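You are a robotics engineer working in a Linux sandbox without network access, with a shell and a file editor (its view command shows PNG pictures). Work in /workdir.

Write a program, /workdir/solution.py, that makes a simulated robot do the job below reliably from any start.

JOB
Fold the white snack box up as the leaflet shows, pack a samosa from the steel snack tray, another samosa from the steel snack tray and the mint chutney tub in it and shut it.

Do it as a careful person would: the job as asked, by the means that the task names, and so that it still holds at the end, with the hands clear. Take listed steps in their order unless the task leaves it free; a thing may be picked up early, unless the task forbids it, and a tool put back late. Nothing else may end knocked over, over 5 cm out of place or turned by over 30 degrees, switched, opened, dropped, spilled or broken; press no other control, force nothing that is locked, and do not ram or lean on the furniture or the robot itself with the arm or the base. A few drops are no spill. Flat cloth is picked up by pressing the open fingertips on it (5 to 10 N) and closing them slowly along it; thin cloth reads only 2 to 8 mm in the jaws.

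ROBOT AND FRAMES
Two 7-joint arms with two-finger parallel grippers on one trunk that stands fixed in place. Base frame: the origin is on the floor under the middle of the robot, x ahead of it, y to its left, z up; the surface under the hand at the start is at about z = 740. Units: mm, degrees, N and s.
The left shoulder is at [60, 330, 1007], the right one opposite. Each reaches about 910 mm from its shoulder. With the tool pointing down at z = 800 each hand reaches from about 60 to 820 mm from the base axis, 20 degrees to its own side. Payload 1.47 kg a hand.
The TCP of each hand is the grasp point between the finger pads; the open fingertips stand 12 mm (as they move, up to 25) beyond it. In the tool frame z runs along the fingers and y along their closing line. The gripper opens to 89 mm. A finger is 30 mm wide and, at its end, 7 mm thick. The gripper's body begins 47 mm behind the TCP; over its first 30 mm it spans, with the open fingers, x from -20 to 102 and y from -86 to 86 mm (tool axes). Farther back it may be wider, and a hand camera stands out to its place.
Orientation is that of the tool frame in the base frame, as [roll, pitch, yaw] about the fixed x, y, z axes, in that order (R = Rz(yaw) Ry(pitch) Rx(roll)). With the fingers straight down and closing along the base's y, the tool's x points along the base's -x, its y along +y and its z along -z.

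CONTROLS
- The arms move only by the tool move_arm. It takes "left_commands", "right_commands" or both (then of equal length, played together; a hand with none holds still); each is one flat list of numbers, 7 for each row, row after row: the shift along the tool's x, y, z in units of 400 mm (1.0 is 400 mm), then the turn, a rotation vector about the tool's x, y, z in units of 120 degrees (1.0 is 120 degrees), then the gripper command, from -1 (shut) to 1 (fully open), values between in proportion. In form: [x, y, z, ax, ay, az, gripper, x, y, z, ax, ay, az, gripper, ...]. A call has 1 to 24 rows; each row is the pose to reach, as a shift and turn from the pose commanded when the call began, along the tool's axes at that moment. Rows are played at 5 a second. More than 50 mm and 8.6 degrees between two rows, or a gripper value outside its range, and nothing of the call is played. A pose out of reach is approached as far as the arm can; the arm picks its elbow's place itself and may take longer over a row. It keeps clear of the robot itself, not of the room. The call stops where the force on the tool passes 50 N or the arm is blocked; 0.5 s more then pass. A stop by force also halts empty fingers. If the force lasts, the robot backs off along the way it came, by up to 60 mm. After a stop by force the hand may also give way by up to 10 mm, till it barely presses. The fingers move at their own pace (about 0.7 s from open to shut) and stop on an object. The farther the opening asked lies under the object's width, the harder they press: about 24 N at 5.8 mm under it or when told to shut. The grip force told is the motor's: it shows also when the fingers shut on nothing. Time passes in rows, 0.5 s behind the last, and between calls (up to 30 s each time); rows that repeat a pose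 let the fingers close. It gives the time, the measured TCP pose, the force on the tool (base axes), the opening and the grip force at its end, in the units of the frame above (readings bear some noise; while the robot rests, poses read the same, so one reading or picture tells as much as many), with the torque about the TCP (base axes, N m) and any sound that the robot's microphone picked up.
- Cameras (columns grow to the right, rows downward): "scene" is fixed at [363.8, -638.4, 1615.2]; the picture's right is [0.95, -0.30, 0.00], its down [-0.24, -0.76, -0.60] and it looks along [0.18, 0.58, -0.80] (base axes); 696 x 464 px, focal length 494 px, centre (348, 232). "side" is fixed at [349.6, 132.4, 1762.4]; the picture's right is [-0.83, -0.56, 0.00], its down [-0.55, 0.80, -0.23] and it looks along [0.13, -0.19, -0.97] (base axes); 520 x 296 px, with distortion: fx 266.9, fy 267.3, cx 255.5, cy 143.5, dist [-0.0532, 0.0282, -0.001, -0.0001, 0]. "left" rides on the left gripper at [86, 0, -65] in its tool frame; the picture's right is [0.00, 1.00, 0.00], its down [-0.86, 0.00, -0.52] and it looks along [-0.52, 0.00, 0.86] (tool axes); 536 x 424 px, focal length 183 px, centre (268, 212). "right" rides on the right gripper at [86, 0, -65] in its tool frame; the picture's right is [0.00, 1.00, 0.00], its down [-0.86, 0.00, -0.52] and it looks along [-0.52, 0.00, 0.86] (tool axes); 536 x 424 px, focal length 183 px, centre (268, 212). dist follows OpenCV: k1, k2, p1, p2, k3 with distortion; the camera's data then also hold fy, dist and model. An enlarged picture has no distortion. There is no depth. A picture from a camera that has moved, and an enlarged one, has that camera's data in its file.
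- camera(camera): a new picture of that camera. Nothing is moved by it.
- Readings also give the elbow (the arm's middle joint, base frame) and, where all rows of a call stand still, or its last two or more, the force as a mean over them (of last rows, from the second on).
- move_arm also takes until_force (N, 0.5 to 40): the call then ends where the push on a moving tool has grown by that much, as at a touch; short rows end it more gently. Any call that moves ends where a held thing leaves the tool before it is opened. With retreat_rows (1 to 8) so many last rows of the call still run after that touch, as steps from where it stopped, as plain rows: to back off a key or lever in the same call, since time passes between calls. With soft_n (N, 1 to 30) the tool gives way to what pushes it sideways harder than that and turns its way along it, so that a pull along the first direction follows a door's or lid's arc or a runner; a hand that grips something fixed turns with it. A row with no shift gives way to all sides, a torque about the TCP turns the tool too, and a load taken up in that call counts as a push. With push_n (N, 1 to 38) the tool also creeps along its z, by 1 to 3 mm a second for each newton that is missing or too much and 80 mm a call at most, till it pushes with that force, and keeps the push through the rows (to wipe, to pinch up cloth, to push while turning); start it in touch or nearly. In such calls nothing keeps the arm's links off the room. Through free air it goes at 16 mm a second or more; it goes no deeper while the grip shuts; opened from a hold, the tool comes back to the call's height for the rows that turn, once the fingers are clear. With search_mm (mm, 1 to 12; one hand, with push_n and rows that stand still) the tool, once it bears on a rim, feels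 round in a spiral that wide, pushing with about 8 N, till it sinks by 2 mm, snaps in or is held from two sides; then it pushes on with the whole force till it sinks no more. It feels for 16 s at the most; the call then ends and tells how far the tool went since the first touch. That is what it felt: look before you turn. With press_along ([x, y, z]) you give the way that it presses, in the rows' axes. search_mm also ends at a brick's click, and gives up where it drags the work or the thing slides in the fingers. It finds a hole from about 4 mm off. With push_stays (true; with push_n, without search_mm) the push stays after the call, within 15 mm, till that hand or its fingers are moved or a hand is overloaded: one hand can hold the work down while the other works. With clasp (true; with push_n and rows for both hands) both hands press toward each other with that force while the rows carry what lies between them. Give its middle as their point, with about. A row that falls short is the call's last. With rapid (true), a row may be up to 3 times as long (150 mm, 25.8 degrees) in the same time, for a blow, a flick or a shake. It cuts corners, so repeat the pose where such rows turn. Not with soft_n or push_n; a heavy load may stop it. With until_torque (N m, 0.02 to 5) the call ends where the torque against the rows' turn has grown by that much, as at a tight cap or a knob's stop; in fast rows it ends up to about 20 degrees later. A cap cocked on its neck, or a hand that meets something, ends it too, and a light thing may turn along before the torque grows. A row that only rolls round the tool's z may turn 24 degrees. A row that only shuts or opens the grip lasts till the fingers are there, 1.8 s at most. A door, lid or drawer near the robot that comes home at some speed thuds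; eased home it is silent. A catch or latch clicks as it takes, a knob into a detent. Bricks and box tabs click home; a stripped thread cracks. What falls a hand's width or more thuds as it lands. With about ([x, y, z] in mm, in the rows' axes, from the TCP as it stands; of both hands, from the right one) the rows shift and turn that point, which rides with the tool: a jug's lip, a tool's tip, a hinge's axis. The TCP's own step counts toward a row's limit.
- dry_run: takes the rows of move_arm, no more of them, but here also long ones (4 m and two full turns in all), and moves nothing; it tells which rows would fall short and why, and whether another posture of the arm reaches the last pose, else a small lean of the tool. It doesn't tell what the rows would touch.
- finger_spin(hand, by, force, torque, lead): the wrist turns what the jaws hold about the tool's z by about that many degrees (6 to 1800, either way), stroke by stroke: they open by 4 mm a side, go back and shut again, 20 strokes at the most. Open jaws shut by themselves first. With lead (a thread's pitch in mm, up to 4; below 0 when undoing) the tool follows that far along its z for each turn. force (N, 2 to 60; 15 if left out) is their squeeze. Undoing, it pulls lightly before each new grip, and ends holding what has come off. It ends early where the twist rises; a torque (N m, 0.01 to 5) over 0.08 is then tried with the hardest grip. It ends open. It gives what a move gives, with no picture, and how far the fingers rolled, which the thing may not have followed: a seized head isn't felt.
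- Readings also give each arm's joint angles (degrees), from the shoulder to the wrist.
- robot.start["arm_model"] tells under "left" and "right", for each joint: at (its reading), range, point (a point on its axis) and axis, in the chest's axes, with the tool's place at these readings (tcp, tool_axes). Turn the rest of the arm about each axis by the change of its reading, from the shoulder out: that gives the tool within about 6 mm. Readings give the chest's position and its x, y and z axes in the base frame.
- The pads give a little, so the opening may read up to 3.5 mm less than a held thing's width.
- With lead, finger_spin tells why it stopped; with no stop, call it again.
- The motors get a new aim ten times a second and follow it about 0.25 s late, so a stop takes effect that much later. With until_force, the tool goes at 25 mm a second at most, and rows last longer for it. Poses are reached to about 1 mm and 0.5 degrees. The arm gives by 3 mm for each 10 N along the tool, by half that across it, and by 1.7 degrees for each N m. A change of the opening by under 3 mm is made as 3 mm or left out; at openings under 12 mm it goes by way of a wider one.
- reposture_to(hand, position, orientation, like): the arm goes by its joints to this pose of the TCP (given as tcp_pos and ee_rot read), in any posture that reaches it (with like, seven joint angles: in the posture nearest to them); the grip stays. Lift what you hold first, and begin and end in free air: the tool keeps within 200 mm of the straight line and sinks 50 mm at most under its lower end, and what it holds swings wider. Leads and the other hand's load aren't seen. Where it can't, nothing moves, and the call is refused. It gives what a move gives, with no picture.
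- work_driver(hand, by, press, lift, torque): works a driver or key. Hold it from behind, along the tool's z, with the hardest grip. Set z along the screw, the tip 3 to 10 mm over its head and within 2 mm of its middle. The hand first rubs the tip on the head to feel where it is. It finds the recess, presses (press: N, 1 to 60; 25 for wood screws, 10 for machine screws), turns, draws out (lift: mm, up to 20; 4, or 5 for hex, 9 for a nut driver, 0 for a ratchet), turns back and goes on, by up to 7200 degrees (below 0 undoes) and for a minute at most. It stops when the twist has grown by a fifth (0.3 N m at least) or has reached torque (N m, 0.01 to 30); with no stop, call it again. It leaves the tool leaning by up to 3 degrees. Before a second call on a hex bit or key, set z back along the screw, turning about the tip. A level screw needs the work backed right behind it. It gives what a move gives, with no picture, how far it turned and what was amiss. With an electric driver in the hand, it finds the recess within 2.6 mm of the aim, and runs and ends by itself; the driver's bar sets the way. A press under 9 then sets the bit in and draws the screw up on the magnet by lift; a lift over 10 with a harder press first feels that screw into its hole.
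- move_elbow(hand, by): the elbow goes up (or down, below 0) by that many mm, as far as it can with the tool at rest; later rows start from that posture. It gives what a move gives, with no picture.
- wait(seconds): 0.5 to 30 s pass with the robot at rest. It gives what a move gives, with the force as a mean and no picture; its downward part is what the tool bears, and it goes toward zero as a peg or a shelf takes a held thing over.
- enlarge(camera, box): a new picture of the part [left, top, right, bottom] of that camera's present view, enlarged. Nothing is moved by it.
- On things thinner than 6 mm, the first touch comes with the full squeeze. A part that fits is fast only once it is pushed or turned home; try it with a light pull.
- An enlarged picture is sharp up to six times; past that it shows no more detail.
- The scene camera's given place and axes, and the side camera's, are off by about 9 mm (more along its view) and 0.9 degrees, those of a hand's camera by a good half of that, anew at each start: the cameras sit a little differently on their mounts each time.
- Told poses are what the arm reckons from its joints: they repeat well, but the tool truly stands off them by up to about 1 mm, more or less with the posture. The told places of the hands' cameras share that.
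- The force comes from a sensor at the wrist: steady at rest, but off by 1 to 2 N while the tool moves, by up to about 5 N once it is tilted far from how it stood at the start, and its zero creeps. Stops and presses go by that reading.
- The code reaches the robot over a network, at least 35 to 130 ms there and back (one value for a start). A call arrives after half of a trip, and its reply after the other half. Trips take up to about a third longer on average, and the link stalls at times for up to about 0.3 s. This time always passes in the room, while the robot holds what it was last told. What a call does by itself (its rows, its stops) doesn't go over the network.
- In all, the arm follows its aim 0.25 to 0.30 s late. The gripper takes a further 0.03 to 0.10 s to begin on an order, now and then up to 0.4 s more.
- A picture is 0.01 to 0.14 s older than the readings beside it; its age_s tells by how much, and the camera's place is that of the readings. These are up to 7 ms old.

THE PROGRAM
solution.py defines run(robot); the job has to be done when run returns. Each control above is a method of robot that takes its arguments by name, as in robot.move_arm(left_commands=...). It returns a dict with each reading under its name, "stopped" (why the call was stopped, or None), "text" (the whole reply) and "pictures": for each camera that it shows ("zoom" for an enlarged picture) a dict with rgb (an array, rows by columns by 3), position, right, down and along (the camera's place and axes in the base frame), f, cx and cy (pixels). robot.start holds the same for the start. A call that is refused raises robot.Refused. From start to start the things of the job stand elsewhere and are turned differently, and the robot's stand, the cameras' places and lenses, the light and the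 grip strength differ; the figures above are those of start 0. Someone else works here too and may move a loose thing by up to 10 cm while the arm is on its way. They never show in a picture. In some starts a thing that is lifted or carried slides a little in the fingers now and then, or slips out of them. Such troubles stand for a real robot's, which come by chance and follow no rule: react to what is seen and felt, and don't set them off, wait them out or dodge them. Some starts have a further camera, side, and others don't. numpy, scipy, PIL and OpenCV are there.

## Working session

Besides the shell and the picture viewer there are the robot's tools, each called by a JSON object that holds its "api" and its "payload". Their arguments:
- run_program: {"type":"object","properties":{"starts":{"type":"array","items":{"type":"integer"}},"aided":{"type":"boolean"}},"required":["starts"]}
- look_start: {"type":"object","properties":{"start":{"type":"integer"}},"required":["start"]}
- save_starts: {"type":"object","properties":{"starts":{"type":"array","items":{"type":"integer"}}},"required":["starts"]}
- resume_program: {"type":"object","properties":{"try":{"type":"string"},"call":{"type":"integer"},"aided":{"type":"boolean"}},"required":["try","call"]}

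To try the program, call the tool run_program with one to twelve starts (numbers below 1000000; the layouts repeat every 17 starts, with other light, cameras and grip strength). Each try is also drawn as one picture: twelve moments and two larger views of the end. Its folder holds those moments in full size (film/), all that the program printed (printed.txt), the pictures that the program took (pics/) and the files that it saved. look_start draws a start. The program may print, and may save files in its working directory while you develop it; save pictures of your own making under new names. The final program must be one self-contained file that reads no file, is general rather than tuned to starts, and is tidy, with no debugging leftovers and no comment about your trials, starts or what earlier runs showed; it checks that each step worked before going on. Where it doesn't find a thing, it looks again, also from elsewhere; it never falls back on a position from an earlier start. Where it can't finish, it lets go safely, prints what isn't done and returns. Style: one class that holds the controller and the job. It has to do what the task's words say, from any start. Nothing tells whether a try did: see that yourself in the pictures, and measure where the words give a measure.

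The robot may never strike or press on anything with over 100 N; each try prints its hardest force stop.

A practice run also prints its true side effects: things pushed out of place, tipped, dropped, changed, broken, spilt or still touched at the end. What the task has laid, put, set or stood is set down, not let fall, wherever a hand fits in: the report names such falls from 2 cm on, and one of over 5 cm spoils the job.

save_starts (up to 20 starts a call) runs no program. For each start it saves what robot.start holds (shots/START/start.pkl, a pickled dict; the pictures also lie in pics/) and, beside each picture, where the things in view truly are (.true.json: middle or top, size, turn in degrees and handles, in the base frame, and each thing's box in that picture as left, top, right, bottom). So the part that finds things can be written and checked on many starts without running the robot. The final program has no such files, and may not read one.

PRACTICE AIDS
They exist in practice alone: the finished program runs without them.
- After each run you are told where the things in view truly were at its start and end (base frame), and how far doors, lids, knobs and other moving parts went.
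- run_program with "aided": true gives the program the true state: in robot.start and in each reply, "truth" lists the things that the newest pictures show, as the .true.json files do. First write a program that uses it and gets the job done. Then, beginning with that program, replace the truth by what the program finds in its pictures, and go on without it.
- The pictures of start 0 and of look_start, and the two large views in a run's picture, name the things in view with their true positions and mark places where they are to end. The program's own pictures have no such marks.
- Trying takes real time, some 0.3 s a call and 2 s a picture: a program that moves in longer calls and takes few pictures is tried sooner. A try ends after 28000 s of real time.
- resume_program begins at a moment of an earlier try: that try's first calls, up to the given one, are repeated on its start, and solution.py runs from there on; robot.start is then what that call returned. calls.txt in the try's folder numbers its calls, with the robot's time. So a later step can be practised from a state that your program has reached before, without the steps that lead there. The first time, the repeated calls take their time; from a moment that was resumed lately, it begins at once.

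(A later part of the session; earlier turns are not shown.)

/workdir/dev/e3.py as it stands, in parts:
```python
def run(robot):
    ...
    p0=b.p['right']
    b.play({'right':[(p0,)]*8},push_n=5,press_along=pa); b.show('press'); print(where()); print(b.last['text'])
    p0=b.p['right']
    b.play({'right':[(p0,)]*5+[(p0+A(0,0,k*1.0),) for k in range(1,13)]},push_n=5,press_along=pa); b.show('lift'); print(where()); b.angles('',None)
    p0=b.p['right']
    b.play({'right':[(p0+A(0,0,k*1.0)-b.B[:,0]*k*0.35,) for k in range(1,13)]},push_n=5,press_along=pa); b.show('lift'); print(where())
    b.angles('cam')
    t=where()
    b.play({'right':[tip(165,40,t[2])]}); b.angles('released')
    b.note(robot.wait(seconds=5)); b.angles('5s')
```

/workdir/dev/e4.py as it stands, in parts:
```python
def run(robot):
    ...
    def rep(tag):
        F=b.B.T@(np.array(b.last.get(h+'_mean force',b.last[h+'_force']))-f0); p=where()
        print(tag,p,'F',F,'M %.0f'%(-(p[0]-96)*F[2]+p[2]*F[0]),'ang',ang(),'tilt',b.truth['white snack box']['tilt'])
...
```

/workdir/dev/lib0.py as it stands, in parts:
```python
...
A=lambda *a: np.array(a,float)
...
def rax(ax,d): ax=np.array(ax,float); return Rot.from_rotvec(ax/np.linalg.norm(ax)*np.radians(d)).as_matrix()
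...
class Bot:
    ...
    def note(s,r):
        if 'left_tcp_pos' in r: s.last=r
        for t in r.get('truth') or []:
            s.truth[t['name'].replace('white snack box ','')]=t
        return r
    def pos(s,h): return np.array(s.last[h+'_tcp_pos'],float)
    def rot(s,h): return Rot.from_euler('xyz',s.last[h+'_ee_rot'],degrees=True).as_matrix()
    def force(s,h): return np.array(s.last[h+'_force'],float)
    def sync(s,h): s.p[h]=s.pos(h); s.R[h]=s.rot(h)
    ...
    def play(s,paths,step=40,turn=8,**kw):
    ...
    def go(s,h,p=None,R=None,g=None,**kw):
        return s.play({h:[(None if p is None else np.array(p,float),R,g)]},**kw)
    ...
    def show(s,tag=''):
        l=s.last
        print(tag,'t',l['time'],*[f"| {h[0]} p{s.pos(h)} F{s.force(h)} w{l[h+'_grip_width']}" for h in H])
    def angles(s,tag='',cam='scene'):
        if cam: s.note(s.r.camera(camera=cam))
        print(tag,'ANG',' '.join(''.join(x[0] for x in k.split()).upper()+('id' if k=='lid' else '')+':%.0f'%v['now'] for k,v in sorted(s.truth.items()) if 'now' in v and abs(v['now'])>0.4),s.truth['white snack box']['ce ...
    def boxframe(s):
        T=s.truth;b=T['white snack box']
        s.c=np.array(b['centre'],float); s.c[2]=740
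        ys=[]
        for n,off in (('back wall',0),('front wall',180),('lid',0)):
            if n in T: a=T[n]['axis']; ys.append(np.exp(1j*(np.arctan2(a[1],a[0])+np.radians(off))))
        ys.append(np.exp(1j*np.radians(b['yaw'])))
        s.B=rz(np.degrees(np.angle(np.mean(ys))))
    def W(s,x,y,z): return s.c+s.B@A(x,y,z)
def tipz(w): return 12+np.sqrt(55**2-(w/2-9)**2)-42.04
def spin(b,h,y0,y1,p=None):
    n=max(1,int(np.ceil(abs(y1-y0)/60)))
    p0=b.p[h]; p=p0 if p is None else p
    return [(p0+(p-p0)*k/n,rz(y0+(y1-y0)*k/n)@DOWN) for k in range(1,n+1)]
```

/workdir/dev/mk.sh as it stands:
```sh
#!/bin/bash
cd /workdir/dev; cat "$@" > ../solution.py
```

{"api": "run_program", "payload": {"starts": [6], "aided": true}}

```text
start 6: the program ran to its end; ended at 93 s after 44 calls; force stops 0; side effects: snack box is still touched; snack box right side is still touched; picture: runs/011_start6/film.png
truly, at the start (base frame, mm): white snack box middle [595.0, -82.0, 741.0], turned -174.0 degrees; samosa middle [689.0, 252.0, 754.0], turned -131.0 degrees; white snack box inside top [595.0, -83.0, 742.0], turned -174.0 degrees; samosa middle [748.0, 193.0, 754.0], turned -81.0 degrees; mint chutney tub middle [803.0, 123.0, 756.0], turned -139.0 degrees; white snack box right side middle [472.0, -94.0, 741.0], turned to -0.0 degrees (shut 90.0, open 0.0); white snack box inner wall middle [579.0, 85.0, 741.0], turned to -0.0 degrees (shut 90.0, open 0.0); white snack box right front ear middle [462.0, 12.0, 741.0], turned to -0.0 degrees (shut 90.0, open 0.0); white snack box right back ear middle [482.0, -200.0, 741.0], turned to 0.0 degrees (shut 90.0, open 0.0); white snack box wall top middle [582.0, 55.0, 741.0], turned to -0.0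 degrees (shut 90.0, open 0.0); white snack box front wall middle [585.0, 25.0, 741.0], turned to -0.0 degrees (shut 90.0, open 0.0); white snack box back wall middle [606.0, -190.0, 741.0], turned to -0.0 degrees (shut 90.0, open 0.0); white snack box right lid wing middle [502.0, -308.0, 741.0], turned to 0.0 degrees (shut 90.0, open 0.0); steel snack tray middle [743.0, 190.0, 746.0], turned -139.0 degrees; roti cloth middle [606.0, 531.0, 753.0], its own corners [[530.0, 536.0, 741.0], [606.0, 578.0, 741.0], [732.0, 582.0, 741.0], [619.0, 480.0, 741.0]], 30% lying open; white snack box left front ear middle [708.0, 36.0, 741.0], turned to -0.0 degrees (shut 90.0, open 0.0)
truly, at the end (base frame, mm): white snack box middle [448.0, -83.0, 741.0], turned 179.0 degrees; samosa middle [689.0, 252.0, 754.0], turned -131.0 degrees; white snack box inside top [448.0, -84.0, 742.0], turned 179.0 degrees; samosa middle [748.0, 193.0, 754.0], turned -81.0 degrees; mint chutney tub middle [803.0, 123.0, 756.0], turned -139.0 degrees; white snack box back wall middle [445.0, -190.0, 741.0], turned to 0.1 degrees (shut 90.0, open 0.0); white snack box right side middle [329.0, -80.0, 757.0], turned to 34.2 degrees (shut 90.0, open 0.0); white snack box right front ear middle [332.0, 27.0, 757.0], turned to 0.1 degrees (shut 90.0, open 0.0); white snack box left back ear middle [569.0, -192.0, 742.0], turned to 1.3 degrees (shut 90.0, open 0.0); white snack box left side middle [572.0, -86.0, 741.0], turned to 0.2 degrees (shut 90.0, open 0.0); white snack box lid middle [443.0, -294.0, 741.0], turned to -0.1 degrees (shut 90.0, open 0.0); white snack box right back ear middle [326.0, -186.0, 757.0], turned to 0.5 degrees (shut 90.0, open 0.0); white snack box left lid wing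 middle [557.0, -301.0, 741.0], turned to 0.5 degrees (shut 90.0, open 0.0); white snack box front wall middle [450.0, 25.0, 741.0], turned to -0.0 degrees (shut 90.0, open 0.0); white snack box wall top middle [451.0, 55.0, 741.0], turned to 0.0 degrees (shut 90.0, open 0.0); white snack box left front ear middle [574.0, 21.0, 741.0], turned to 0.0 degrees (shut 90.0, open 0.0)
truly, parts that move: white snack box right side turns from 90 (shut) to 0 (open) degrees: -0 at the start, -0 to 38.4 on the way, 34.2 at the end; white snack box inner wall turns from 90 (shut) to 0 (open) degrees: -0 at the start, -0 to -0 on the way, 0 at the end; white snack box right front ear turns from 90 (shut) to 0 (open) degrees: -0 at the start, -0 to 0.2 on the way, 0.1 at the end; white snack box right back ear turns from 90 (shut) to 0 (open) degrees: 0 at the start, 0 to 0.5 on the way, 0.5 at the end; white snack box wall top turns from 90 (shut) to 0 (open) degrees: -0 at the start, -0 to -0 on the way, 0 at the end; white snack box front wall turns from 90 (shut) to 0 (open) degrees: -0 at the start, -0 to 0.1 on the way, -0 at the end; white snack box back wall turns from 90 (shut) to 0 (open) degrees: -0 at the start, -0 to 1.3 on the way, 0.1 at the end; white snack box right lid wing turns from 90 (shut) to 0 (open) degrees: 0 at the start, 0 to 0.4 on the way, 0.4 at the end
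-85.0, 741.0] 180.0 0
SHORT left 5.0 mm 0.3 deg [101.9, 27.7, -61.1, 119.8, 31.7, 50.4, 118.2] []
SHORT right 6.7 mm 0.4 deg [30.1, -17.5, -25.3, 156.3, -11.5, 40.1, 8.6] []
hold t 33.8 | l p[247.4 -35.8 818.6] F[0.3 0.2 0.3] w0.0 | r p[ 483.6 -154.1  765.8] F[-4.1 -1.  14.2] w0.0
 t 36.1 | l p[249.4 -34.7 729.9] F[0.5 0.  0.4] w0.0 | r p[ 483.7 -154.1  765.8] F[-4.  -1.1 14.3] w0.0
 t 38.5 | l p[283.8 -34.2 733.6] F[-2.7  1.   0.1] w0.0 | r p[ 485.3 -153.7  765.8] F[-1.9 -0.8 13.8] w0.0
 ANG LLW:0 RS:2 [445.0, -84.0, 741.0] 180.0 0
-20 [139.5 -49.7 -14.5] F [-1.5  0.5 -1. ] M 63 ang 10.9 tilt 0
-10 [141.7 -49.6  -6.9] F [-1.6  0.7 -1.2] M 66 ang 13.5 tilt 0
0 [142.6 -49.9   0.8] F [-0.9  0.6 -1.3] M 58 ang 16.8 tilt 1
5 [142.4 -49.8   4.8] F [-1.   0.6 -1.1] M 46 ang 20.2 tilt 1
held 3s [142.4 -49.9   4.7] F [-1.2  0.6 -1.1] M 44 ang 21.0 tilt 0
back [139.7 -49.5 -14.1] F [-1.5  0.9  0.3] M 8 ang 9.0 tilt 0
5s [139.8 -49.6 -14.1] F [-1.3  0.9  0.2] M 8 ang 8.8 tilt 0
 ANG LBE:1 LLW:0 RBE:0 RS:9 [447.0, -83.0, 741.0] 179.0 0
-15 [140.9 -49.8 -10.9] F [-1.   0.5 -0. ] M 11 ang 10.5 tilt 0
-5 [142.7 -49.3  -2.9] F [-1.1  0.2 -0.4] M 23 ang 14.7 tilt 0
5 [142.1 -50.1   5.3] F [-1.6  0.8 -1.2] M 47 ang 20.9 tilt 0
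15 [140.9 -49.4  12.9] F [-1.1  0.6 -1. ] M 32 ang 27.6 tilt 0
20 [139.5 -49.9  16.4] F [-2.1  1.4 -1.4] M 25 ang 30.5 tilt 0
held 3s [139.5 -49.9  16.4] F [-2.2  1.  -1.2] M 15 ang 30.5 tilt 0
back [138.8 -49.8 -14.4] F [-3.   1.   0.4] M 26 ang 14.3 tilt 0
5s [139.  -49.9 -14.4] F [-2.9  0.9  0.4] M 23 ang 14.3 tilt 0
 ANG LBE:1 LLW:0 RBE:0 RS:14 [447.0, -83.0, 741.0] 179.0 0
0 [142.7 -49.3   1.4] F [-1.5  0.8  0.1] M -9 ang 17.3 tilt 0
10 [141.5 -49.6   9.5] F [-2.2  0.6 -0.5] M 2 ang 24.3 tilt 0
20 [139.1 -49.9  17.1] F [-1.7  0.7 -1. ] M 15 ang 31.4 tilt 0
30 [136.4 -49.6  24.2] F [-2.1  0.9 -0.9] M -15 ang 38.4 tilt 0
40 [134.6 -49.3  28. ] F [ 0.6 -0.3  1.2] M -30 ang 34.2 tilt 0
SHORT left 7.5 mm 0.2 deg [164.5, 117.5, -85.5, 140.6, 96.4, 76.8, 115.7] ["left hand out of reach, approached as far as the arm can: row 2 (row 2: the arm would meet the robot's body; short by 4.0 mm and 0.0 degrees)"]
45 [134.6 -49.3  28. ] F [ 0.5 -0.2  1.2] M -32 ang 34.2 tilt 0
held 3s [134.5 -49.3  28. ] F [ 0.4 -0.2  0.9] M -22 ang 34.2 tilt 0
SHORT left 44.0 mm 0.2 deg [164.5, 117.5, -85.5, 140.6, 96.4, 76.8, 115.7] ["left hand out of reach, approached as far as the arm can: row 1 (row 1: the arm would meet the robot's body; short by 8.0 mm and 0.0 degrees)"]
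```

```bash
cd /workdir; head -c 3000 $(ls -d runs/* | tail -1)/printed.txt
```

```text
press t 17.2 | l p[629.4 -17.9 765.4] F[-2.2  1.3  8.4] w0.0 | r p[ 658.  -297.3  765.9] F[-1.8  0.5  7.6] w0.0
dragged t 21.8 | l p[467.3 -18.1 765.8] F[2.9 0.5 7. ] w0.0 | r p[ 466.7 -296.2  765.9] F[ 2.9 -0.3  7.9] w0.0
 ANG  [483.0, -82.0, 741.0] -177.0 0
dragged t 23.7 | l p[424.7 -18.1 765.7] F[3.1 0.6 7.9] w0.0 | r p[ 405.6 -295.9  766. ] F[ 2.5 -0.1  6.6] w0.0
 ANG  [451.0, -84.0, 741.0] -179.0 0
dragged t 24.7 | l p[414.1 -17.8 765.6] F[2.  1.  7.3] w0.0 | r p[ 390.  -295.6  766.1] F[ 2.6 -0.3  7.2] w0.0
 ANG  [443.0, -84.0, 741.0] -180.0 0
dragged t 25.5 | l p[413.3 -18.2 765.7] F[2.6 0.9 8.5] w0.0 | r p[ 386.5 -295.9  765.9] F[3.  1.1 6.8] w0.0
 ANG  [442.0, -85.0, 741.0] 180.0 0
SHORT left 5.0 mm 0.3 deg [101.9, 27.7, -61.1, 119.8, 31.7, 50.4, 118.2] []
SHORT right 6.7 mm 0.4 deg [30.1, -17.5, -25.3, 156.3, -11.5, 40.1, 8.6] []
hold t 33.8 | l p[247.4 -35.8 818.6] F[0.3 0.2 0.3] w0.0 | r p[ 483.6 -154.1  765.8] F[-4.1 -1.  14.2] w0.0
 t 36.1 | l p[249.4 -34.7 729.9] F[0.5 0.  0.4] w0.0 | r p[ 483.7 -154.1  765.8] F[-4.  -1.1 14.3] w0.0
 t 38.5 | l p[283.8 -34.2 733.6] F[-2.7  1.   0.1] w0.0 | r p[ 485.3 -153.7  765.8] F[-1.9 -0.8 13.8] w0.0
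 ANG LLW:0 RS:2 [445.0, -84.0, 741.0] 180.0 0
-20 [139.5 -49.7 -14.5] F [-1.5  0.5 -1. ] M 63 ang 10.9 tilt 0
-10 [141.7 -49.6  -6.9] F [-1.6  0.7 -1.2] M 66 ang 13.5 tilt 0
0 [142.6 -49.9   0.8] F [-0.9  0.6 -1.3] M 58 ang 16.8 tilt 1
5 [142.4 -49.8   4.8] F [-1.   0.6 -1.1] M 46 ang 20.2 tilt 1
held 3s [142.4 -49.9   4.7] F [-1.2  0.6 -1.1] M 44 ang 21.0 tilt 0
back [139.7 -49.5 -14.1] F [-1.5  0.9  0.3] M 8 ang 9.0 tilt 0
5s [139.8 -49.6 -14.1] F [-1.3  0.9  0.2] M 8 ang 8.8 tilt 0
 ANG LBE:1 LLW:0 RBE:0 RS:9 [447.0, -83.0, 741.0] 179.0 0
-15 [140.9 -49.8 -10.9] F [-1.   0.5 -0. ] M 11 ang 10.5 tilt 0
-5 [142.7 -49.3  -2.9] F [-1.1  0.2 -0.4] M 23 ang 14.7 tilt 0
5 [142.1 -50.1   5.3] F [-1.6  0.8 -1.2] M 47 ang 20.9 tilt 0
15 [140.9 -49.4  12.9] F [-1.1  0.6 -1. ] M 32 ang 27.6 tilt 0
20 [139.5 -49.9  16.4] F [-2.1  1.4 -1.4] M 25 ang 30.5 tilt 0
held 3s [139.5 -49.9  16.4] F [-2.2  1.  -1.2] M 15 ang 30.5 tilt 0
back [138.8 -49.8 -14.4] F [-3.   1.   0.4] M 26 ang 14.3 tilt 0
5s [139.  -49.9 -14.4] F [-2.9  0.9  0.4] M 23 ang 14.3 tilt 0
 ANG LBE:1 LLW:0 RBE:0 RS:14 [447.0, -83.0, 741.0] 179.0 0
0 [142.7 -49.3   1.4] F [-1.5  0.8  0.1] M -9 ang 17.3 tilt 0
10 [141.5 -49.6   9.5] F [-2.2  0.6 -0.5] M 2 ang 24.3 tilt 0
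20 [139.1 -49.9  17.1] F [-1.7  0.7 -1. ] M 15 ang 31.4 tilt 0
30 [136.4 -49.6  24.2] F [-2.1  0.9 -0.9] M -15 ang 38.4 tilt 0
40 [134.6 -49.3  28. ] F [ 0.6 -0.3  1.2] M -30 ang 34.2 tilt 0
SHORT left 7.5 mm 0.2 deg [164.5, 117.5, -85.5, 140.6, 96.4, 76.8, 115.7] ["left hand out of reach, approached as far as the arm can: row 2 (row 2: the arm would meet the robot's body; short by 4.0 mm and 0.0 degrees)"]
45 [134.6 -49.3  28. ] F [ 0.5 -0.2  1.2] M -32 ang 34.2 tilt 0
held 3s [134.5 -49.3  28. ] F [ 0.4 -0.2  0.9] M -22 ang 34.2 tilt 0
SHORT left 44.0 mm 0.2 deg [164.5, 117.5, -
```

```bash
cd /workdir/dev; cat > e5.py <<'E'
def run(robot):
    b=Bot(robot); b.boxframe()
    yaw=np.degrees(np.arctan2(b.B[1,0],b.B[0,0]))%360-180
    b.play({'left':spin(b,'left',0,yaw+180,b.W(-50,-150,200))})
    b.play({'right':spin(b,'right',0,yaw-270,b.W(110,60,200))})
    b.go('left',b.W(-60,-60,60),g=-1); b.go('left',b.W(-60,-60,30))
    b.play({'left':[(None,None,None)]*6},push_n=25,push_stays=True); b.show('hold')
    b.boxframe()
    h='right'
    R0=b.R[h]; w=60
    R=rax(b.B[:,1],4)@R0
    sy=np.sign(R[:,1]@b.B[:,0])
    off=A(0,sy*w/2,tipz(w))
    def tip(x,y,z): return (b.W(x,y,z)-R@off,R,w/44.5-1)
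    def where(): return b.B.T@(b.pos(h)+b.rot(h)@off-b.c)
    def ang(): return b.truth['right side']['now']
    def rep(tag):
        F=b.B.T@(np.array(b.last.get(h+'_mean force',b.last[h+'_force']))-f0); p=where()
        t=b.truth['white snack box']
        print(tag,p,'F',F,'ang',ang(),'tilt',t['tilt'],t['centre'],t['yaw'])
    b.play({h:[tip(158,40,40),tip(158,40,8)]}); b.note(robot.wait(seconds=0.5)); f0=b.force(h)
    b.play({h:[tip(158,40,-4)]},until_force=3,step=1); rep('table')
    t=where()
    b.play({h:[tip(145,40,t[2]+0.3)]},until_force=2,step=1); rep('edge')
    pa=[float(x) for x in b.R[h].T@(-b.B[:,0])]
    p0=b.p[h]
    b.play({h:[(p0,)]*8},push_n=9,press_along=pa); rep('press')
    for k in range(4):
        p0=b.p[h]
        b.play({h:[(p0+A(0,0,k*1.0),) for k in range(1,4)]},push_n=9 if k==0 else 6,press_along=pa); rep('lift')
    t=where()
    b.play({h:[tip(165,40,t[2])]}); b.sync(h); rep('released')
    b.note(robot.wait(seconds=5)); rep('5s')
E
./mk.sh lib0.py e5.py
```

```text
(no output)
```

{"api": "run_program", "payload": {"starts": [16], "aided": true}}

```text
start 16: the program ran to its end; ended at 40 s after 17 calls; force stops 0; side effects: snack box is still touched; picture: runs/012_start16/film.png
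truly, at the start (base frame, mm): white snack box middle [473.0, -171.0, 741.0], turned 171.0 degrees; samosa middle [618.0, 134.0, 754.0], turned 166.0 degrees; white snack box inside top [473.0, -172.0, 742.0], turned 171.0 degrees; samosa middle [696.0, 164.0, 754.0], turned 116.0 degrees; mint chutney tub middle [532.0, 111.0, 756.0], turned 108.0 degrees; white snack box right side middle [350.0, -153.0, 741.0], turned to -0.0 degrees (shut 90.0, open 0.0); white snack box front wall middle [489.0, -65.0, 741.0], turned to -0.0 degrees (shut 90.0, open 0.0); white snack box back wall middle [457.0, -278.0, 741.0], turned to -0.0 degrees (shut 90.0, open 0.0); white snack box right front ear middle [366.0, -47.0, 741.0], turned to -0.0 degrees (shut 90.0, open 0.0); white snack box right back ear middle [335.0, -258.0, 741.0], turned to 0.0 degrees (shut 90.0, open 0.0); white snack box wall top middle [494.0, -35.0, 741.0], turned to 0.0 degrees (shut 90.0, open 0.0); white snack box left side middle [596.0, -190.0, 741.0], turned to 0.0 degrees (shut 90.0, open 0.0); white snack box inner wall middle [498.0, -5.0, 741.0], turned to 0.0 degrees (shut 90.0, open 0.0); steel snack tray middle [618.0, 140.0, 746.0], turned 108.0 degrees; white snack box left front ear middle [611.0, -84.0, 741.0], turned to -0.0 degrees (shut 90.0, open 0.0); white snack box left back ear middle [579.0, -295.0, 741.0], turned to 0.0 degrees (shut 90.0, open 0.0)
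truly, at the end (base frame, mm): white snack box middle [479.0, -176.0, 741.0], turned 172.0 degrees; samosa middle [618.0, 134.0, 754.0], turned 166.0 degrees; white snack box inside top [479.0, -177.0, 742.0], turned 172.0 degrees; samosa middle [696.0, 164.0, 754.0], turned 116.0 degrees; mint chutney tub middle [532.0, 111.0, 756.0], turned 108.0 degrees; white snack box right side middle [356.0, -158.0, 741.0], turned to -0.0 degrees (shut 90.0, open 0.0); white snack box right back ear middle [341.0, -263.0, 741.0], turned to 0.0 degrees (shut 90.0, open 0.0); white snack box front wall middle [494.0, -69.0, 741.0], turned to 0.0 degrees (shut 90.0, open 0.0); white snack box left front ear middle [617.0, -88.0, 741.0], turned to 0.0 degrees (shut 90.0, open 0.0); white snack box left side middle [602.0, -193.0, 741.0], turned to 0.0 degrees (shut 90.0, open 0.0); white snack box wall top middle [499.0, -39.0, 741.0], turned to -0.0 degrees (shut 90.0, open 0.0); white snack box inner wall middle [503.0, -9.0, 741.0], turned to -0.0 degrees (shut 90.0, open 0.0); white snack box right front ear middle [372.0, -52.0, 741.0], turned to 0.0 degrees (shut 90.0, open 0.0); white snack box back wall middle [463.0, -282.0, 741.0], turned to 0.0 degrees (shut 90.0, open 0.0); white snack box left back ear middle [586.0, -299.0, 741.0], turned to 0.0 degrees (shut 90.0, open 0.0); white snack box right lid wing middle [334.0, -372.0, 741.0], turned to 0.0 degrees (shut 90.0, open 0.0)
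truly, parts that move: white snack box right side turns from 90 (shut) to 0 (open) degrees: -0 at the start, -0 to 10.4 on the way, -0 at the end; white snack box front wall turns from 90 (shut) to 0 (open) degrees: -0 at the start, -0 to -0 on the way, 0 at the end; white snack box back wall turns from 90 (shut) to 0 (open) degrees: -0 at the start, -0 to -0 on the way, 0 at the end; white snack box right front ear turns from 90 (shut) to 0 (open) degrees: -0 at the start, -0 to -0 on the way, 0 at the end; white snack box right back ear turns from 90 (shut) to 0 (open) degrees: 0 at the start, 0 to 0 on the way, 0 at the end; white snack box wall top turns from 90 (shut) to 0 (open) degrees: 0 at the start, 0 to 0 on the way, -0 at the end; white snack box left side turns from 90 (shut) to 0 (open) degrees: 0 at the start, 0 to 0 on the way, 0 at the end; white snack box inner wall turns from 90 (shut) to 0 (open) degrees: 0 at the start, 0 to 0 on the way, -0 at the end
hold t 18.6 | l p[ 544.6 -124.3  765.4] F[-6.4  6.8 25.9] w0.0 | r p[ 354.6 -213.7  940.4] F[-0.3 -0.1 -0.2] w88.8
table [157.2  39.9   0. ] F [ 0.3  0.  -0.1] ang 0.0 tilt 0 [476.0, -174.0, 741.0] 171.0
edge [156.   40.3   0.1] F [-0.3  0.5  0. ] ang 0.0 tilt 0 [476.0, -174.0, 741.0] 171.0
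press [149.3  41.4  -0.2] F [5.9 0.7 3.2] ang -0.0 tilt 0 [478.0, -175.0, 741.0] 172.0
lift [148.5  42.3   1.3] F [ 6.8  1.9 -0.1] ang 1.6 tilt 0 [479.0, -175.0, 741.0] 172.0
lift [148.4  42.6   4.3] F [4.9 2.7 0.1] ang 4.5 tilt 0 [479.0, -175.0, 741.0] 172.0
lift [148.2  42.2   6.9] F [ 4.6  2.5 -0.5] ang 7.2 tilt 0 [479.0, -175.0, 741.0] 172.0
lift [147.6  42.3   9.9] F [ 4.7  2.8 -0.7] ang 10.4 tilt 0 [479.0, -175.0, 741.0] 172.0
SHORT right 4.7 mm 0.7 deg [22.5, -6.5, 4.5, 164.2, -6.7, 18.6, 132.4] []
released [161.3  37.6  11.9] F [0.  0.5 0.2] ang -0.0 tilt 0 [479.0, -175.0, 741.0] 172.0
5s [161.3  37.6  11.7] F [-0.1  0.5  0.2] ang -0.0 tilt 0 [479.0, -176.0, 741.0] 172.0
```

```bash
cd /workdir/dev; python3 - <<'E'
s=open('e5.py').read()
a=s.index("    for k in range(4):")
s=s[:a]+"""    p0=b.p[h]
    b.play({h:[(p0+A(0,0,k*1.0),) for k in range(1,8)]},push_n=8,press_along=pa); rep('lift')
    p0=b.p[h]
    b.play({h:[(p0+A(0,0,k*1.5)-b.B[:,0]*k*k*0.04,) for k in range(1,10)]}); rep('lift')
    b.boxframe()
    t=where()
    b.play({h:[tip(135,40,t[2])]},step=3); rep('push')
    b.play({h:[tip(160,40,t[2])]},step=5); b.sync(h); rep('released')
    b.note(robot.wait(seconds=5)); rep('5s')
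    R=R0
    def at(a,r=40): return tip(96+r*np.cos(np.radians(a)),40,1+r*np.sin(np.radians(a)))
    b.play({h:[tip(160,40,4)]},step=5); b.boxframe()
    b.note(robot.wait(seconds=1)); f0=b.force(h)
    for top in (70,90,110,130,150,170):
        b.play({h:[tip(155,40,4),tip(140,40,10)]},step=8)
        for a in np.arange(30,top+1,20):
            b.play({h:[at(a-10),at(a),at(a),at(a)]},step=5)
            if a>=top-40: rep(a)
        b.play({h:[at(a) for a in np.linspace(top,20,10)]+[tip(155,40,10)]},step=8); rep('back')
        b.note(robot.wait(seconds=5)); rep('5s')
    b.note(robot.wait(seconds=30)); rep('30s')
"""
open('e5.py','w').write(s)
E
./mk.sh lib0.py e5.py
```

```text
(no output)
```

{"api": "run_program", "payload": {"starts": [16], "aided": true}}

```text
start 16: the program ran to its end; ended at 201 s after 70 calls; force stops 0; side effects: snack box is still touched; picture: runs/013_start16/film.png
truly, at the start (base frame, mm): white snack box middle [473.0, -171.0, 741.0], turned 171.0 degrees; samosa middle [618.0, 134.0, 754.0], turned 166.0 degrees; white snack box inside top [473.0, -172.0, 742.0], turned 171.0 degrees; samosa middle [696.0, 164.0, 754.0], turned 116.0 degrees; mint chutney tub middle [532.0, 111.0, 756.0], turned 108.0 degrees; white snack box right side middle [350.0, -153.0, 741.0], turned to -0.0 degrees (shut 90.0, open 0.0); white snack box front wall middle [489.0, -65.0, 741.0], turned to -0.0 degrees (shut 90.0, open 0.0); white snack box back wall middle [457.0, -278.0, 741.0], turned to -0.0 degrees (shut 90.0, open 0.0); white snack box right front ear middle [366.0, -47.0, 741.0], turned to -0.0 degrees (shut 90.0, open 0.0); white snack box right back ear middle [335.0, -258.0, 741.0], turned to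 0.0 degrees (shut 90.0, open 0.0); white snack box wall top middle [494.0, -35.0, 741.0], turned to 0.0 degrees (shut 90.0, open 0.0); white snack box left side middle [596.0, -190.0, 741.0], turned to 0.0 degrees (shut 90.0, open 0.0); white snack box inner wall middle [498.0, -5.0, 741.0], turned to 0.0 degrees (shut 90.0, open 0.0); steel snack tray middle [618.0, 140.0, 746.0], turned 108.0 degrees; white snack box left front ear middle [611.0, -84.0, 741.0], turned to -0.0 degrees (shut 90.0, open 0.0); white snack box left back ear middle [579.0, -295.0, 741.0], turned to 0.0 degrees (shut 90.0, open 0.0)
truly, at the end (base frame, mm): white snack box middle [479.0, -176.0, 741.0], turned 172.0 degrees; samosa middle [618.0, 134.0, 754.0], turned 166.0 degrees; white snack box inside top [478.0, -178.0, 742.0], turned 172.0 degrees; samosa middle [696.0, 164.0, 754.0], turned 116.0 degrees; mint chutney tub middle [532.0, 111.0, 756.0], turned 108.0 degrees; white snack box right side middle [356.0, -159.0, 741.0], turned to 0.2 degrees (shut 90.0, open 0.0); white snack box right back ear middle [341.0, -264.0, 741.0], turned to 0.1 degrees (shut 90.0, open 0.0); white snack box front wall middle [494.0, -70.0, 741.0], turned to 0.0 degrees (shut 90.0, open 0.0); white snack box left front ear middle [616.0, -89.0, 741.0], turned to 0.1 degrees (shut 90.0, open 0.0); white snack box left side middle [601.0, -194.0, 741.0], turned to 0.1 degrees (shut 90.0, open 0.0); white snack box wall top middle [498.0, -40.0, 741.0], turned to -0.0 degrees (shut 90.0, open 0.0); white snack box inner wall middle [503.0, -10.0, 741.0], turned to -0.0 degrees (shut 90.0, open 0.0); white snack box back wall middle [463.0, -283.0, 741.0], turned to 0.0 degrees (shut 90.0, open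 0.0); white snack box right front ear middle [371.0, -53.0, 741.0], turned to 0.0 degrees (shut 90.0, open 0.0); white snack box left back ear middle [586.0, -299.0, 741.0], turned to 0.0 degrees (shut 90.0, open 0.0); white snack box right lid wing middle [335.0, -373.0, 741.0], turned to 0.0 degrees (shut 90.0, open 0.0)
truly, parts that move: white snack box right side turns from 90 (shut) to 0 (open) degrees: -0 at the start, -0 to 4.9 on the way, 0.2 at the end; white snack box front wall turns from 90 (shut) to 0 (open) degrees: -0 at the start, -0 to -0 on the way, 0 at the end; white snack box back wall turns from 90 (shut) to 0 (open) degrees: -0 at the start, -0 to -0 on the way, 0 at the end; white snack box right front ear turns from 90 (shut) to 0 (open) degrees: -0 at the start, -0 to -0 on the way, 0 at the end; white snack box right back ear turns from 90 (shut) to 0 (open) degrees: 0 at the start, 0 to 0.1 on the way, 0.1 at the end; white snack box wall top turns from 90 (shut) to 0 (open) degrees: 0 at the start, 0 to 0 on the way, -0 at the end; white snack box left side turns from 90 (shut) to 0 (open) degrees: 0 at the start, 0 to 0.1 on the way, 0.1 at the end; white snack box inner wall turns from 90 (shut) to 0 (open) degrees: 0 at the start, 0 to 0 on the way, -0 at the end
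175.0, 741.0] 172.0
70 [109.5  40.3  38.1] F [-0.  -0.2 -0.4] ang 0.0 tilt 0 [479.0, -175.0, 741.0] 172.0
back [154.9  40.2  10. ] F [-0.2 -0.3  0.1] ang 0.0 tilt 0 [479.0, -175.0, 741.0] 172.0
5s [154.5  40.3  10. ] F [-0.2 -0.5 -0.1] ang 0.0 tilt 0 [479.0, -176.0, 741.0] 172.0
50 [121.7  40.6  31.4] F [-0.1 -0.3 -0.6] ang 0.0 tilt 0 [479.0, -176.0, 741.0] 172.0
70 [109.3  40.7  38. ] F [ 0.1 -0.4 -0. ] ang 0.0 tilt 0 [479.0, -176.0, 741.0] 172.0
90 [96.  40.7 40.4] F [ 0.   0.  -0.4] ang 0.0 tilt 0 [479.0, -176.0, 741.0] 172.0
back [154.9  40.5   9.7] F [-0.2 -0.  -0.6] ang 0.0 tilt 0 [479.0, -176.0, 741.0] 172.0
5s [154.8  40.6   9.6] F [-0.1 -0.1 -0.5] ang 0.1 tilt 0 [479.0, -176.0, 741.0] 172.0
70 [109.7  40.3  38.4] F [-0.1 -0.  -0. ] ang 0.1 tilt 0 [479.0, -176.0, 741.0] 172.0
90 [96.  40.8 40.6] F [ 0.  -0.2 -0.1] ang 0.1 tilt 0 [479.0, -176.0, 741.0] 172.0
110 [82.  41.1 38.1] F [-0.2  0.   0. ] ang 0.1 tilt 0 [479.0, -176.0, 741.0] 172.0
back [155.   40.1   9.4] F [-0.1 -0.3 -0.1] ang 0.1 tilt 0 [479.0, -176.0, 741.0] 172.0
5s [154.7  40.3   9.5] F [-0.2 -0.3 -0.1] ang 0.1 tilt 0 [479.0, -176.0, 741.0] 172.0
90 [95.7 40.6 40.3] F [ 0.  -0.3 -0.4] ang 0.1 tilt 0 [479.0, -176.0, 741.0] 172.0
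110 [82.5 40.6 38.3] F [-0.  -0.2 -0.1] ang 0.1 tilt 0 [479.0, -176.0, 741.0] 172.0
130 [70.2 40.4 31.4] F [-0.1 -0.2 -0. ] ang 0.1 tilt 0 [479.0, -176.0, 741.0] 172.0
back [154.9  40.8   9.4] F [-0.2 -0.1  0. ] ang 0.1 tilt 0 [479.0, -176.0, 741.0] 172.0
5s [154.9  40.7   9.6] F [-0.1 -0.2  0. ] ang 0.1 tilt 0 [479.0, -176.0, 741.0] 172.0
110 [82.5 40.5 38.1] F [ 0.3 -0.1 -0.2] ang 0.1 tilt 0 [479.0, -176.0, 741.0] 172.0
130 [69.7 40.8 31.4] F [ 0.  -0.1  0.2] ang 0.1 tilt 0 [479.0, -176.0, 741.0] 172.0
150 [61.2 41.3 20.8] F [-0.1 -0.1  0.1] ang 0.1 tilt 0 [479.0, -176.0, 741.0] 172.0
back [154.9  40.4   9.6] F [-0.  -0.5  0.1] ang 0.1 tilt 0 [479.0, -176.0, 741.0] 172.0
5s [154.8  40.6   9.6] F [-0.  -0.3  0.1] ang 0.1 tilt 0 [479.0, -176.0, 741.0] 172.0
130 [70.3 40.8 31.6] F [-0.2 -0.4 -0.1] ang 0.1 tilt 0 [479.0, -176.0, 741.0] 172.0
150 [61.5 41.  20.9] F [-0.2 -0.3 -0.1] ang 0.1 tilt 0 [479.0, -176.0, 741.0] 172.0
170 [56.3 40.7  7.3] F [-0.  -0.2 -0.1] ang 0.1 tilt 0 [479.0, -176.0, 741.0] 172.0
back [155.3  40.7   9.6] F [-0.1 -0.3  0. ] ang 0.1 tilt 0 [479.0, -176.0, 741.0] 172.0
5s [155.1  40.8   9.7] F [-0.3 -0.2 -0.1] ang 0.1 tilt 0 [479.0, -176.0, 741.0] 172.0
30s [155.   40.8   9.7] F [-0.3 -0.2 -0.1] ang 0.2 tilt 0 [479.0, -176.0, 741.0] 172.0
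```

```bash
cd /workdir; head -c 2000 $(ls -d runs/* | tail -1)/printed.txt
```

```text
hold t 18.5 | l p[ 544.  -123.8  765.7] F[-6.4  6.4 24.6] w0.0 | r p[ 354.8 -213.5  940.2] F[-0.3  0.   0. ] w88.8
table [157.5  39.8  -0.2] F [0.  0.6 2. ] ang 0.0 tilt 0 [475.0, -174.0, 741.0] 171.0
edge [152.   40.1  -0.1] F [-1.3  0.4  1.6] ang 0.0 tilt 0 [476.0, -174.0, 741.0] 171.0
press [148.7  42.   -0.5] F [6.  0.5 4.2] ang -0.0 tilt 0 [477.0, -175.0, 741.0] 172.0
lift [147.5  43.    4.4] F [ 5.7  2.  -0.2] ang 4.9 tilt 0 [478.0, -175.0, 741.0] 172.0
SHORT right 6.0 mm 0.8 deg [22.7, -5.4, 1.9, 160.8, -5.9, 21.2, 128.6] []
lift [139.   40.5  20. ] F [-0.2  0.1  0. ] ang 0.0 tilt 0 [479.0, -175.0, 741.0] 172.0
push [135.2  39.9  20.9] F [-0.4  0.4  0.4] ang 0.0 tilt 0 [479.0, -175.0, 741.0] 172.0
released [160.6  39.6  20.6] F [-0.3  0.1 -0.2] ang 0.0 tilt 0 [479.0, -175.0, 741.0] 172.0
5s [160.2  39.7  20.6] F [-0.3  0.2 -0.2] ang 0.0 tilt 0 [479.0, -175.0, 741.0] 172.0
30 [130.7  40.6  21. ] F [-0.2 -0.2 -0.4] ang 0.0 tilt 0 [479.0, -175.0, 741.0] 172.0
50 [122.   40.1  31.6] F [-0.2  0.2 -0.1] ang 0.0 tilt 0 [479.0, -175.0, 741.0] 172.0
70 [109.5  40.3  38.1] F [-0.  -0.2 -0.4] ang 0.0 tilt 0 [479.0, -175.0, 741.0] 172.0
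back [154.9  40.2  10. ] F [-0.2 -0.3  0.1] ang 0.0 tilt 0 [479.0, -175.0, 741.0] 172.0
5s [154.5  40.3  10. ] F [-0.2 -0.5 -0.1] ang 0.0 tilt 0 [479.0, -176.0, 741.0] 172.0
50 [121.7  40.6  31.4] F [-0.1 -0.3 -0.6] ang 0.0 tilt 0 [479.0, -176.0, 741.0] 172.0
70 [109.3  40.7  38. ] F [ 0.1 -0.4 -0. ] ang 0.0 tilt 0 [479.0, -176.0, 741.0] 172.0
90 [96.  40.7 40.4] F [ 0.   0.  -0.4] ang 0.0 tilt 0 [479.0, -176.0, 741.0] 172.0
back [154.9  40.5   9.7] F [-0.2 -0.  -0.6] ang 0.0 tilt 0 [479.0, -176.0, 741.0] 172.0
5s [154.8  40.6   9.6] F [-0.1 -0.1 -0.5] ang 0.1 tilt 0 [479.0, -176.0, 741.0] 172.0
70 [109.7  40.3  38.4] F [-0.1 -0.  -0. ] ang 0.1 tilt 0 [479.0, -176.0, 741.0] 172.0
90 [96.  40.8 40.6] F [ 0.  -0.2 -0.1] ang 0.1 tilt 0 [479.0, -176.0, 741.0] 172.0
110 [82.  41.1 38.1] F [-0.2  0.   0. ] ang 0.1 tilt 0 [479.0, -176.0, 741.0] 
```

```bash
cd /workdir/dev; python3 - <<'E'
s=open('e4.py').read()
a=s.index("    w=0\n    R=rax")
s=s[:a]+"""    off=A(0,sy*w/2,tipz(w))
    b.play({h:[tip(165,-50,60)]})
    b.go('right',b.W(-60,70,60),g=-1); b.go('right',b.W(-60,70,30))
    b.play({'right':[(None,None,None)]*6},push_n=20,push_stays=True); b.show('hold')
    b.boxframe()
    def ang(): return b.truth['right side']['now']
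    def rep(tag):
        F=b.B.T@(np.array(b.last.get(h+'_mean force',b.last[h+'_force']))-f0); p=where()
        t=b.truth['white snack box']
        print(tag,p,'F',F,'M %.0f'%(-(p[0]-96)*F[2]+p[2]*F[0]),'ang',ang(),'tilt',t['tilt'],t['centre'])
    R=rax(b.B[:,1],10)@R0
    b.play({h:[tip(160,-50,60),tip(160,-50,-6)]}); b.angles(cam='left')
    b.note(robot.wait(seconds=1)); f0=b.force(h)
    b.play({h:[tip(147,-50,-6)]},step=3); rep('in')
    for a in (5,10,15,20,25,30):
        b.play({h:[tip(96+51*np.cos(np.radians(a)),-50,-6+56*np.sin(np.radians(a)))]*3},step=3); rep(a)
    b.play({h:[tip(130,-50,20)]*3},step=3); rep('push')
    b.play({h:[tip(160,-50,20)]},step=5); b.sync(h); rep('released')
    R=R0
    def at(a,r=40): return tip(96+r*np.cos(np.radians(a)),-50,1+r*np.sin(np.radians(a)))
    b.play({h:[tip(160,-50,6)]},step=5); b.boxframe()
    b.note(robot.wait(seconds=1)); f0=b.force(h)
    for top in (70,90,110,130,150,170):
        b.play({h:[tip(155,-50,6),tip(140,-50,10)]},step=8)
        for a in np.arange(30,top+1,20):
            b.play({h:[at(a-10),at(a),at(a),at(a)]},step=5)
            if a>=top-40: rep(a)
        b.play({h:[at(a) for a in np.linspace(top,20,10)]+[tip(155,-50,10)]},step=8); rep('back')
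        b.note(robot.wait(seconds=5)); rep('5s')
        if ang()<3: return
    b.note(robot.wait(seconds=30)); rep('30s')
"""
open('e6.py','w').write(s)
E
./mk.sh lib0.py e6.py
```

```text
(no output)
```

{"api": "run_program", "payload": {"starts": [6], "aided": true}}

```text
start 6: the program ran to its end; ended at 208 s after 80 calls; force stops 0; side effects: snack box is still touched; snack box right side is still touched; picture: runs/014_start6/film.png
truly, at the start (base frame, mm): white snack box middle [595.0, -82.0, 741.0], turned -174.0 degrees; samosa middle [689.0, 252.0, 754.0], turned -131.0 degrees; white snack box inside top [595.0, -83.0, 742.0], turned -174.0 degrees; samosa middle [748.0, 193.0, 754.0], turned -81.0 degrees; mint chutney tub middle [803.0, 123.0, 756.0], turned -139.0 degrees; white snack box right side middle [472.0, -94.0, 741.0], turned to -0.0 degrees (shut 90.0, open 0.0); white snack box inner wall middle [579.0, 85.0, 741.0], turned to -0.0 degrees (shut 90.0, open 0.0); white snack box right front ear middle [462.0, 12.0, 741.0], turned to -0.0 degrees (shut 90.0, open 0.0); white snack box right back ear middle [482.0, -200.0, 741.0], turned to 0.0 degrees (shut 90.0, open 0.0); white snack box wall top middle [582.0, 55.0, 741.0], turned to -0.0 degrees (shut 90.0, open 0.0); white snack box front wall middle [585.0, 25.0, 741.0], turned to -0.0 degrees (shut 90.0, open 0.0); white snack box back wall middle [606.0, -190.0, 741.0], turned to -0.0 degrees (shut 90.0, open 0.0); white snack box right lid wing middle [502.0, -308.0, 741.0], turned to 0.0 degrees (shut 90.0, open 0.0); steel snack tray middle [743.0, 190.0, 746.0], turned -139.0 degrees; roti cloth middle [606.0, 531.0, 753.0], its own corners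 [[530.0, 536.0, 741.0], [606.0, 578.0, 741.0], [732.0, 582.0, 741.0], [619.0, 480.0, 741.0]], 30% lying open; white snack box left front ear middle [708.0, 36.0, 741.0], turned to -0.0 degrees (shut 90.0, open 0.0)
truly, at the end (base frame, mm): white snack box middle [451.0, -81.0, 741.0], turned 178.0 degrees; samosa middle [689.0, 252.0, 754.0], turned -131.0 degrees; white snack box inside top [451.0, -83.0, 742.0], turned 178.0 degrees; samosa middle [748.0, 193.0, 754.0], turned -81.0 degrees; mint chutney tub middle [803.0, 123.0, 756.0], turned -139.0 degrees; white snack box right side middle [349.0, -77.0, 768.0], turned to 75.8 degrees (shut 90.0, open 0.0); white snack box right front ear middle [340.0, 26.0, 765.0], turned to -27.3 degrees (shut 90.0, open 0.0); white snack box back wall middle [447.0, -189.0, 741.0], turned to 0.3 degrees (shut 90.0, open 0.0); white snack box left back ear middle [571.0, -193.0, 741.0], turned to 0.4 degrees (shut 90.0, open 0.0); white snack box left side middle [575.0, -86.0, 741.0], turned to 0.3 degrees (shut 90.0, open 0.0); white snack box front wall middle [456.0, 26.0, 741.0], turned to -0.0 degrees (shut 90.0, open 0.0); white snack box right back ear middle [330.0, -179.0, 764.0], turned to -31.2 degrees (shut 90.0, open 0.0); white snack box lid middle [443.0, -293.0, 741.0], turned to -0.3 degrees (shut 90.0, open 0.0); white snack box left lid wing middle [557.0, -301.0, 741.0], turned to 0.4 degrees (shut 90.0, open 0.0); white snack box wall top middle [457.0, 57.0, 741.0], turned to -0.0 degrees (shut 90.0, open 0.0); white snack box inner wall middle [458.0, 86.0, 741.0], turned to -0.0 degrees (shut 90.0, open 0.0)
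truly, parts that move: white snack box right side turns from 90 (shut) to 0 (open) degrees: -0 at the start, -0 to 157 on the way, 75.8 at the end; white snack box inner wall turns from 90 (shut) to 0 (open) degrees: -0 at the start, -0 to -0 on the way, -0 at the end; white snack box right front ear turns from 90 (shut) to 0 (open) degrees: -0 at the start, -50 to 0.2 on the way, -27.3 at the end; white snack box right back ear turns from 90 (shut) to 0 (open) degrees: 0 at the start, -49.9 to 0.1 on the way, -31.2 at the end; white snack box wall top turns from 90 (shut) to 0 (open) degrees: -0 at the start, -0 to -0 on the way, -0 at the end; white snack box front wall turns from 90 (shut) to 0 (open) degrees: -0 at the start, -0 to 0.2 on the way, -0 at the end; white snack box back wall turns from 90 (shut) to 0 (open) degrees: -0 at the start, -0 to 0.4 on the way, 0.3 at the end; white snack box right lid wing turns from 90 (shut) to 0 (open) degrees: 0 at the start, 0 to 0.4 on the way, 0.4 at the end
3.0, 741.0]
70 [110.  -50.5  38.8] F [1.9 0.4 0.9] M 62 ang 69.9 tilt 0 [454.0, -83.0, 741.0]
back [154.5 -50.1  10.4] F [-0.4  0.1  0.3] M -22 ang 33.9 tilt 0 [454.0, -83.0, 741.0]
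5s [154.6 -50.3  10. ] F [-0.3 -0.2  0.1] M -9 ang 33.9 tilt 0 [454.0, -82.0, 741.0]
50 [121.3 -50.   32.2] F [ 0.8 -0.7 -0.3] M 34 ang 57.8 tilt 0 [454.0, -82.0, 741.0]
70 [109.8 -50.   38.6] F [ 1.6 -0.7  0.6] M 52 ang 70.7 tilt 0 [454.0, -82.0, 741.0]
90 [ 95.7 -50.1  41.4] F [1.2 0.1 0.3] M 49 ang 85.5 tilt 0 [454.0, -82.0, 741.0]
back [154.7 -50.2  10.5] F [-0.3  0.1  0.2] M -15 ang 42.3 tilt 0 [454.0, -82.0, 741.0]
5s [154.7 -50.3  10.4] F [-0.4  0.   0.1] M -8 ang 42.2 tilt 0 [454.0, -82.0, 741.0]
70 [109.5 -50.1  38.8] F [0.8 0.1 0.2] M 29 ang 71.4 tilt 0 [453.0, -82.0, 741.0]
90 [ 96.3 -50.   40.9] F [ 0.9 -0.5  0.1] M 37 ang 85.3 tilt 0 [453.0, -82.0, 741.0]
110 [ 82.2 -49.9  39. ] F [1.3 0.8 0.8] M 62 ang 103.6 tilt 0 [453.0, -82.0, 741.0]
back [154.7 -49.8  10. ] F [-0.2 -0.   0.5] M -31 ang 51.9 tilt 0 [453.0, -82.0, 741.0]
5s [154.6 -50.    9.9] F [-0.2 -0.   0.2] M -17 ang 51.9 tilt 0 [453.0, -82.0, 741.0]
90 [ 96.  -49.4  41.1] F [ 0.7 -0.2  0.1] M 29 ang 85.7 tilt 0 [453.0, -82.0, 741.0]
110 [ 82.5 -50.   39.2] F [1.7 0.4 0.6] M 73 ang 103.2 tilt 0 [453.0, -82.0, 741.0]
130 [ 70.2 -49.8  32.2] F [ 1.4 -0.3  0.9] M 71 ang 123.4 tilt 0 [453.0, -82.0, 741.0]
back [154.7 -49.8   9.9] F [-0.4 -0.1  0.1] M -10 ang 62.7 tilt 0 [453.0, -82.0, 741.0]
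5s [154.7 -49.8   9.8] F [-0.4  0.   0.1] M -8 ang 62.2 tilt 0 [453.0, -82.0, 741.0]
110 [ 82.6 -49.4  38.9] F [ 0.8 -0.5  0.5] M 37 ang 103.9 tilt 0 [453.0, -81.0, 741.0]
130 [ 70.4 -50.   32.3] F [0.9 0.6 1.2] M 60 ang 123.3 tilt 0 [453.0, -81.0, 741.0]
150 [ 61.5 -49.9  23.1] F [ 2.7 -1.1  4.8] M 230 ang 142.3 tilt 0 [453.0, -81.0, 741.0]
back [154.  -49.9  10.3] F [-0.7  0.1  0.2] M -19 ang 68.5 tilt 0 [453.0, -81.0, 741.0]
5s [154.1 -49.9  10.3] F [-0.6 -0.1  0.2] M -21 ang 68.3 tilt 0 [453.0, -81.0, 741.0]
130 [ 70.  -49.5  31.5] F [0.5 0.5 0.6] M 31 ang 125.1 tilt 0 [453.0, -81.0, 741.0]
150 [ 61.6 -49.6  23.4] F [ 2.  -1.2  5. ] M 219 ang 142.2 tilt 0 [453.0, -81.0, 741.0]
170 [ 56.1 -49.6  14.5] F [ 4.6 -4.  15.3] M 679 ang 157.0 tilt 0 [453.0, -81.0, 741.0]
back [153.5 -49.6  10.6] F [-2.8 -0.4 -0.2] M -18 ang 74.9 tilt 0 [452.0, -82.0, 741.0]
5s [154.2 -49.3  10.5] F [-2.5  0.1  0.1] M -30 ang 74.6 tilt 0 [452.0, -82.0, 741.0]
30s [154.4 -49.4  10.5] F [-1.4  0.4  0. ] M -17 ang 75.8 tilt 0 [451.0, -81.0, 741.0]
```

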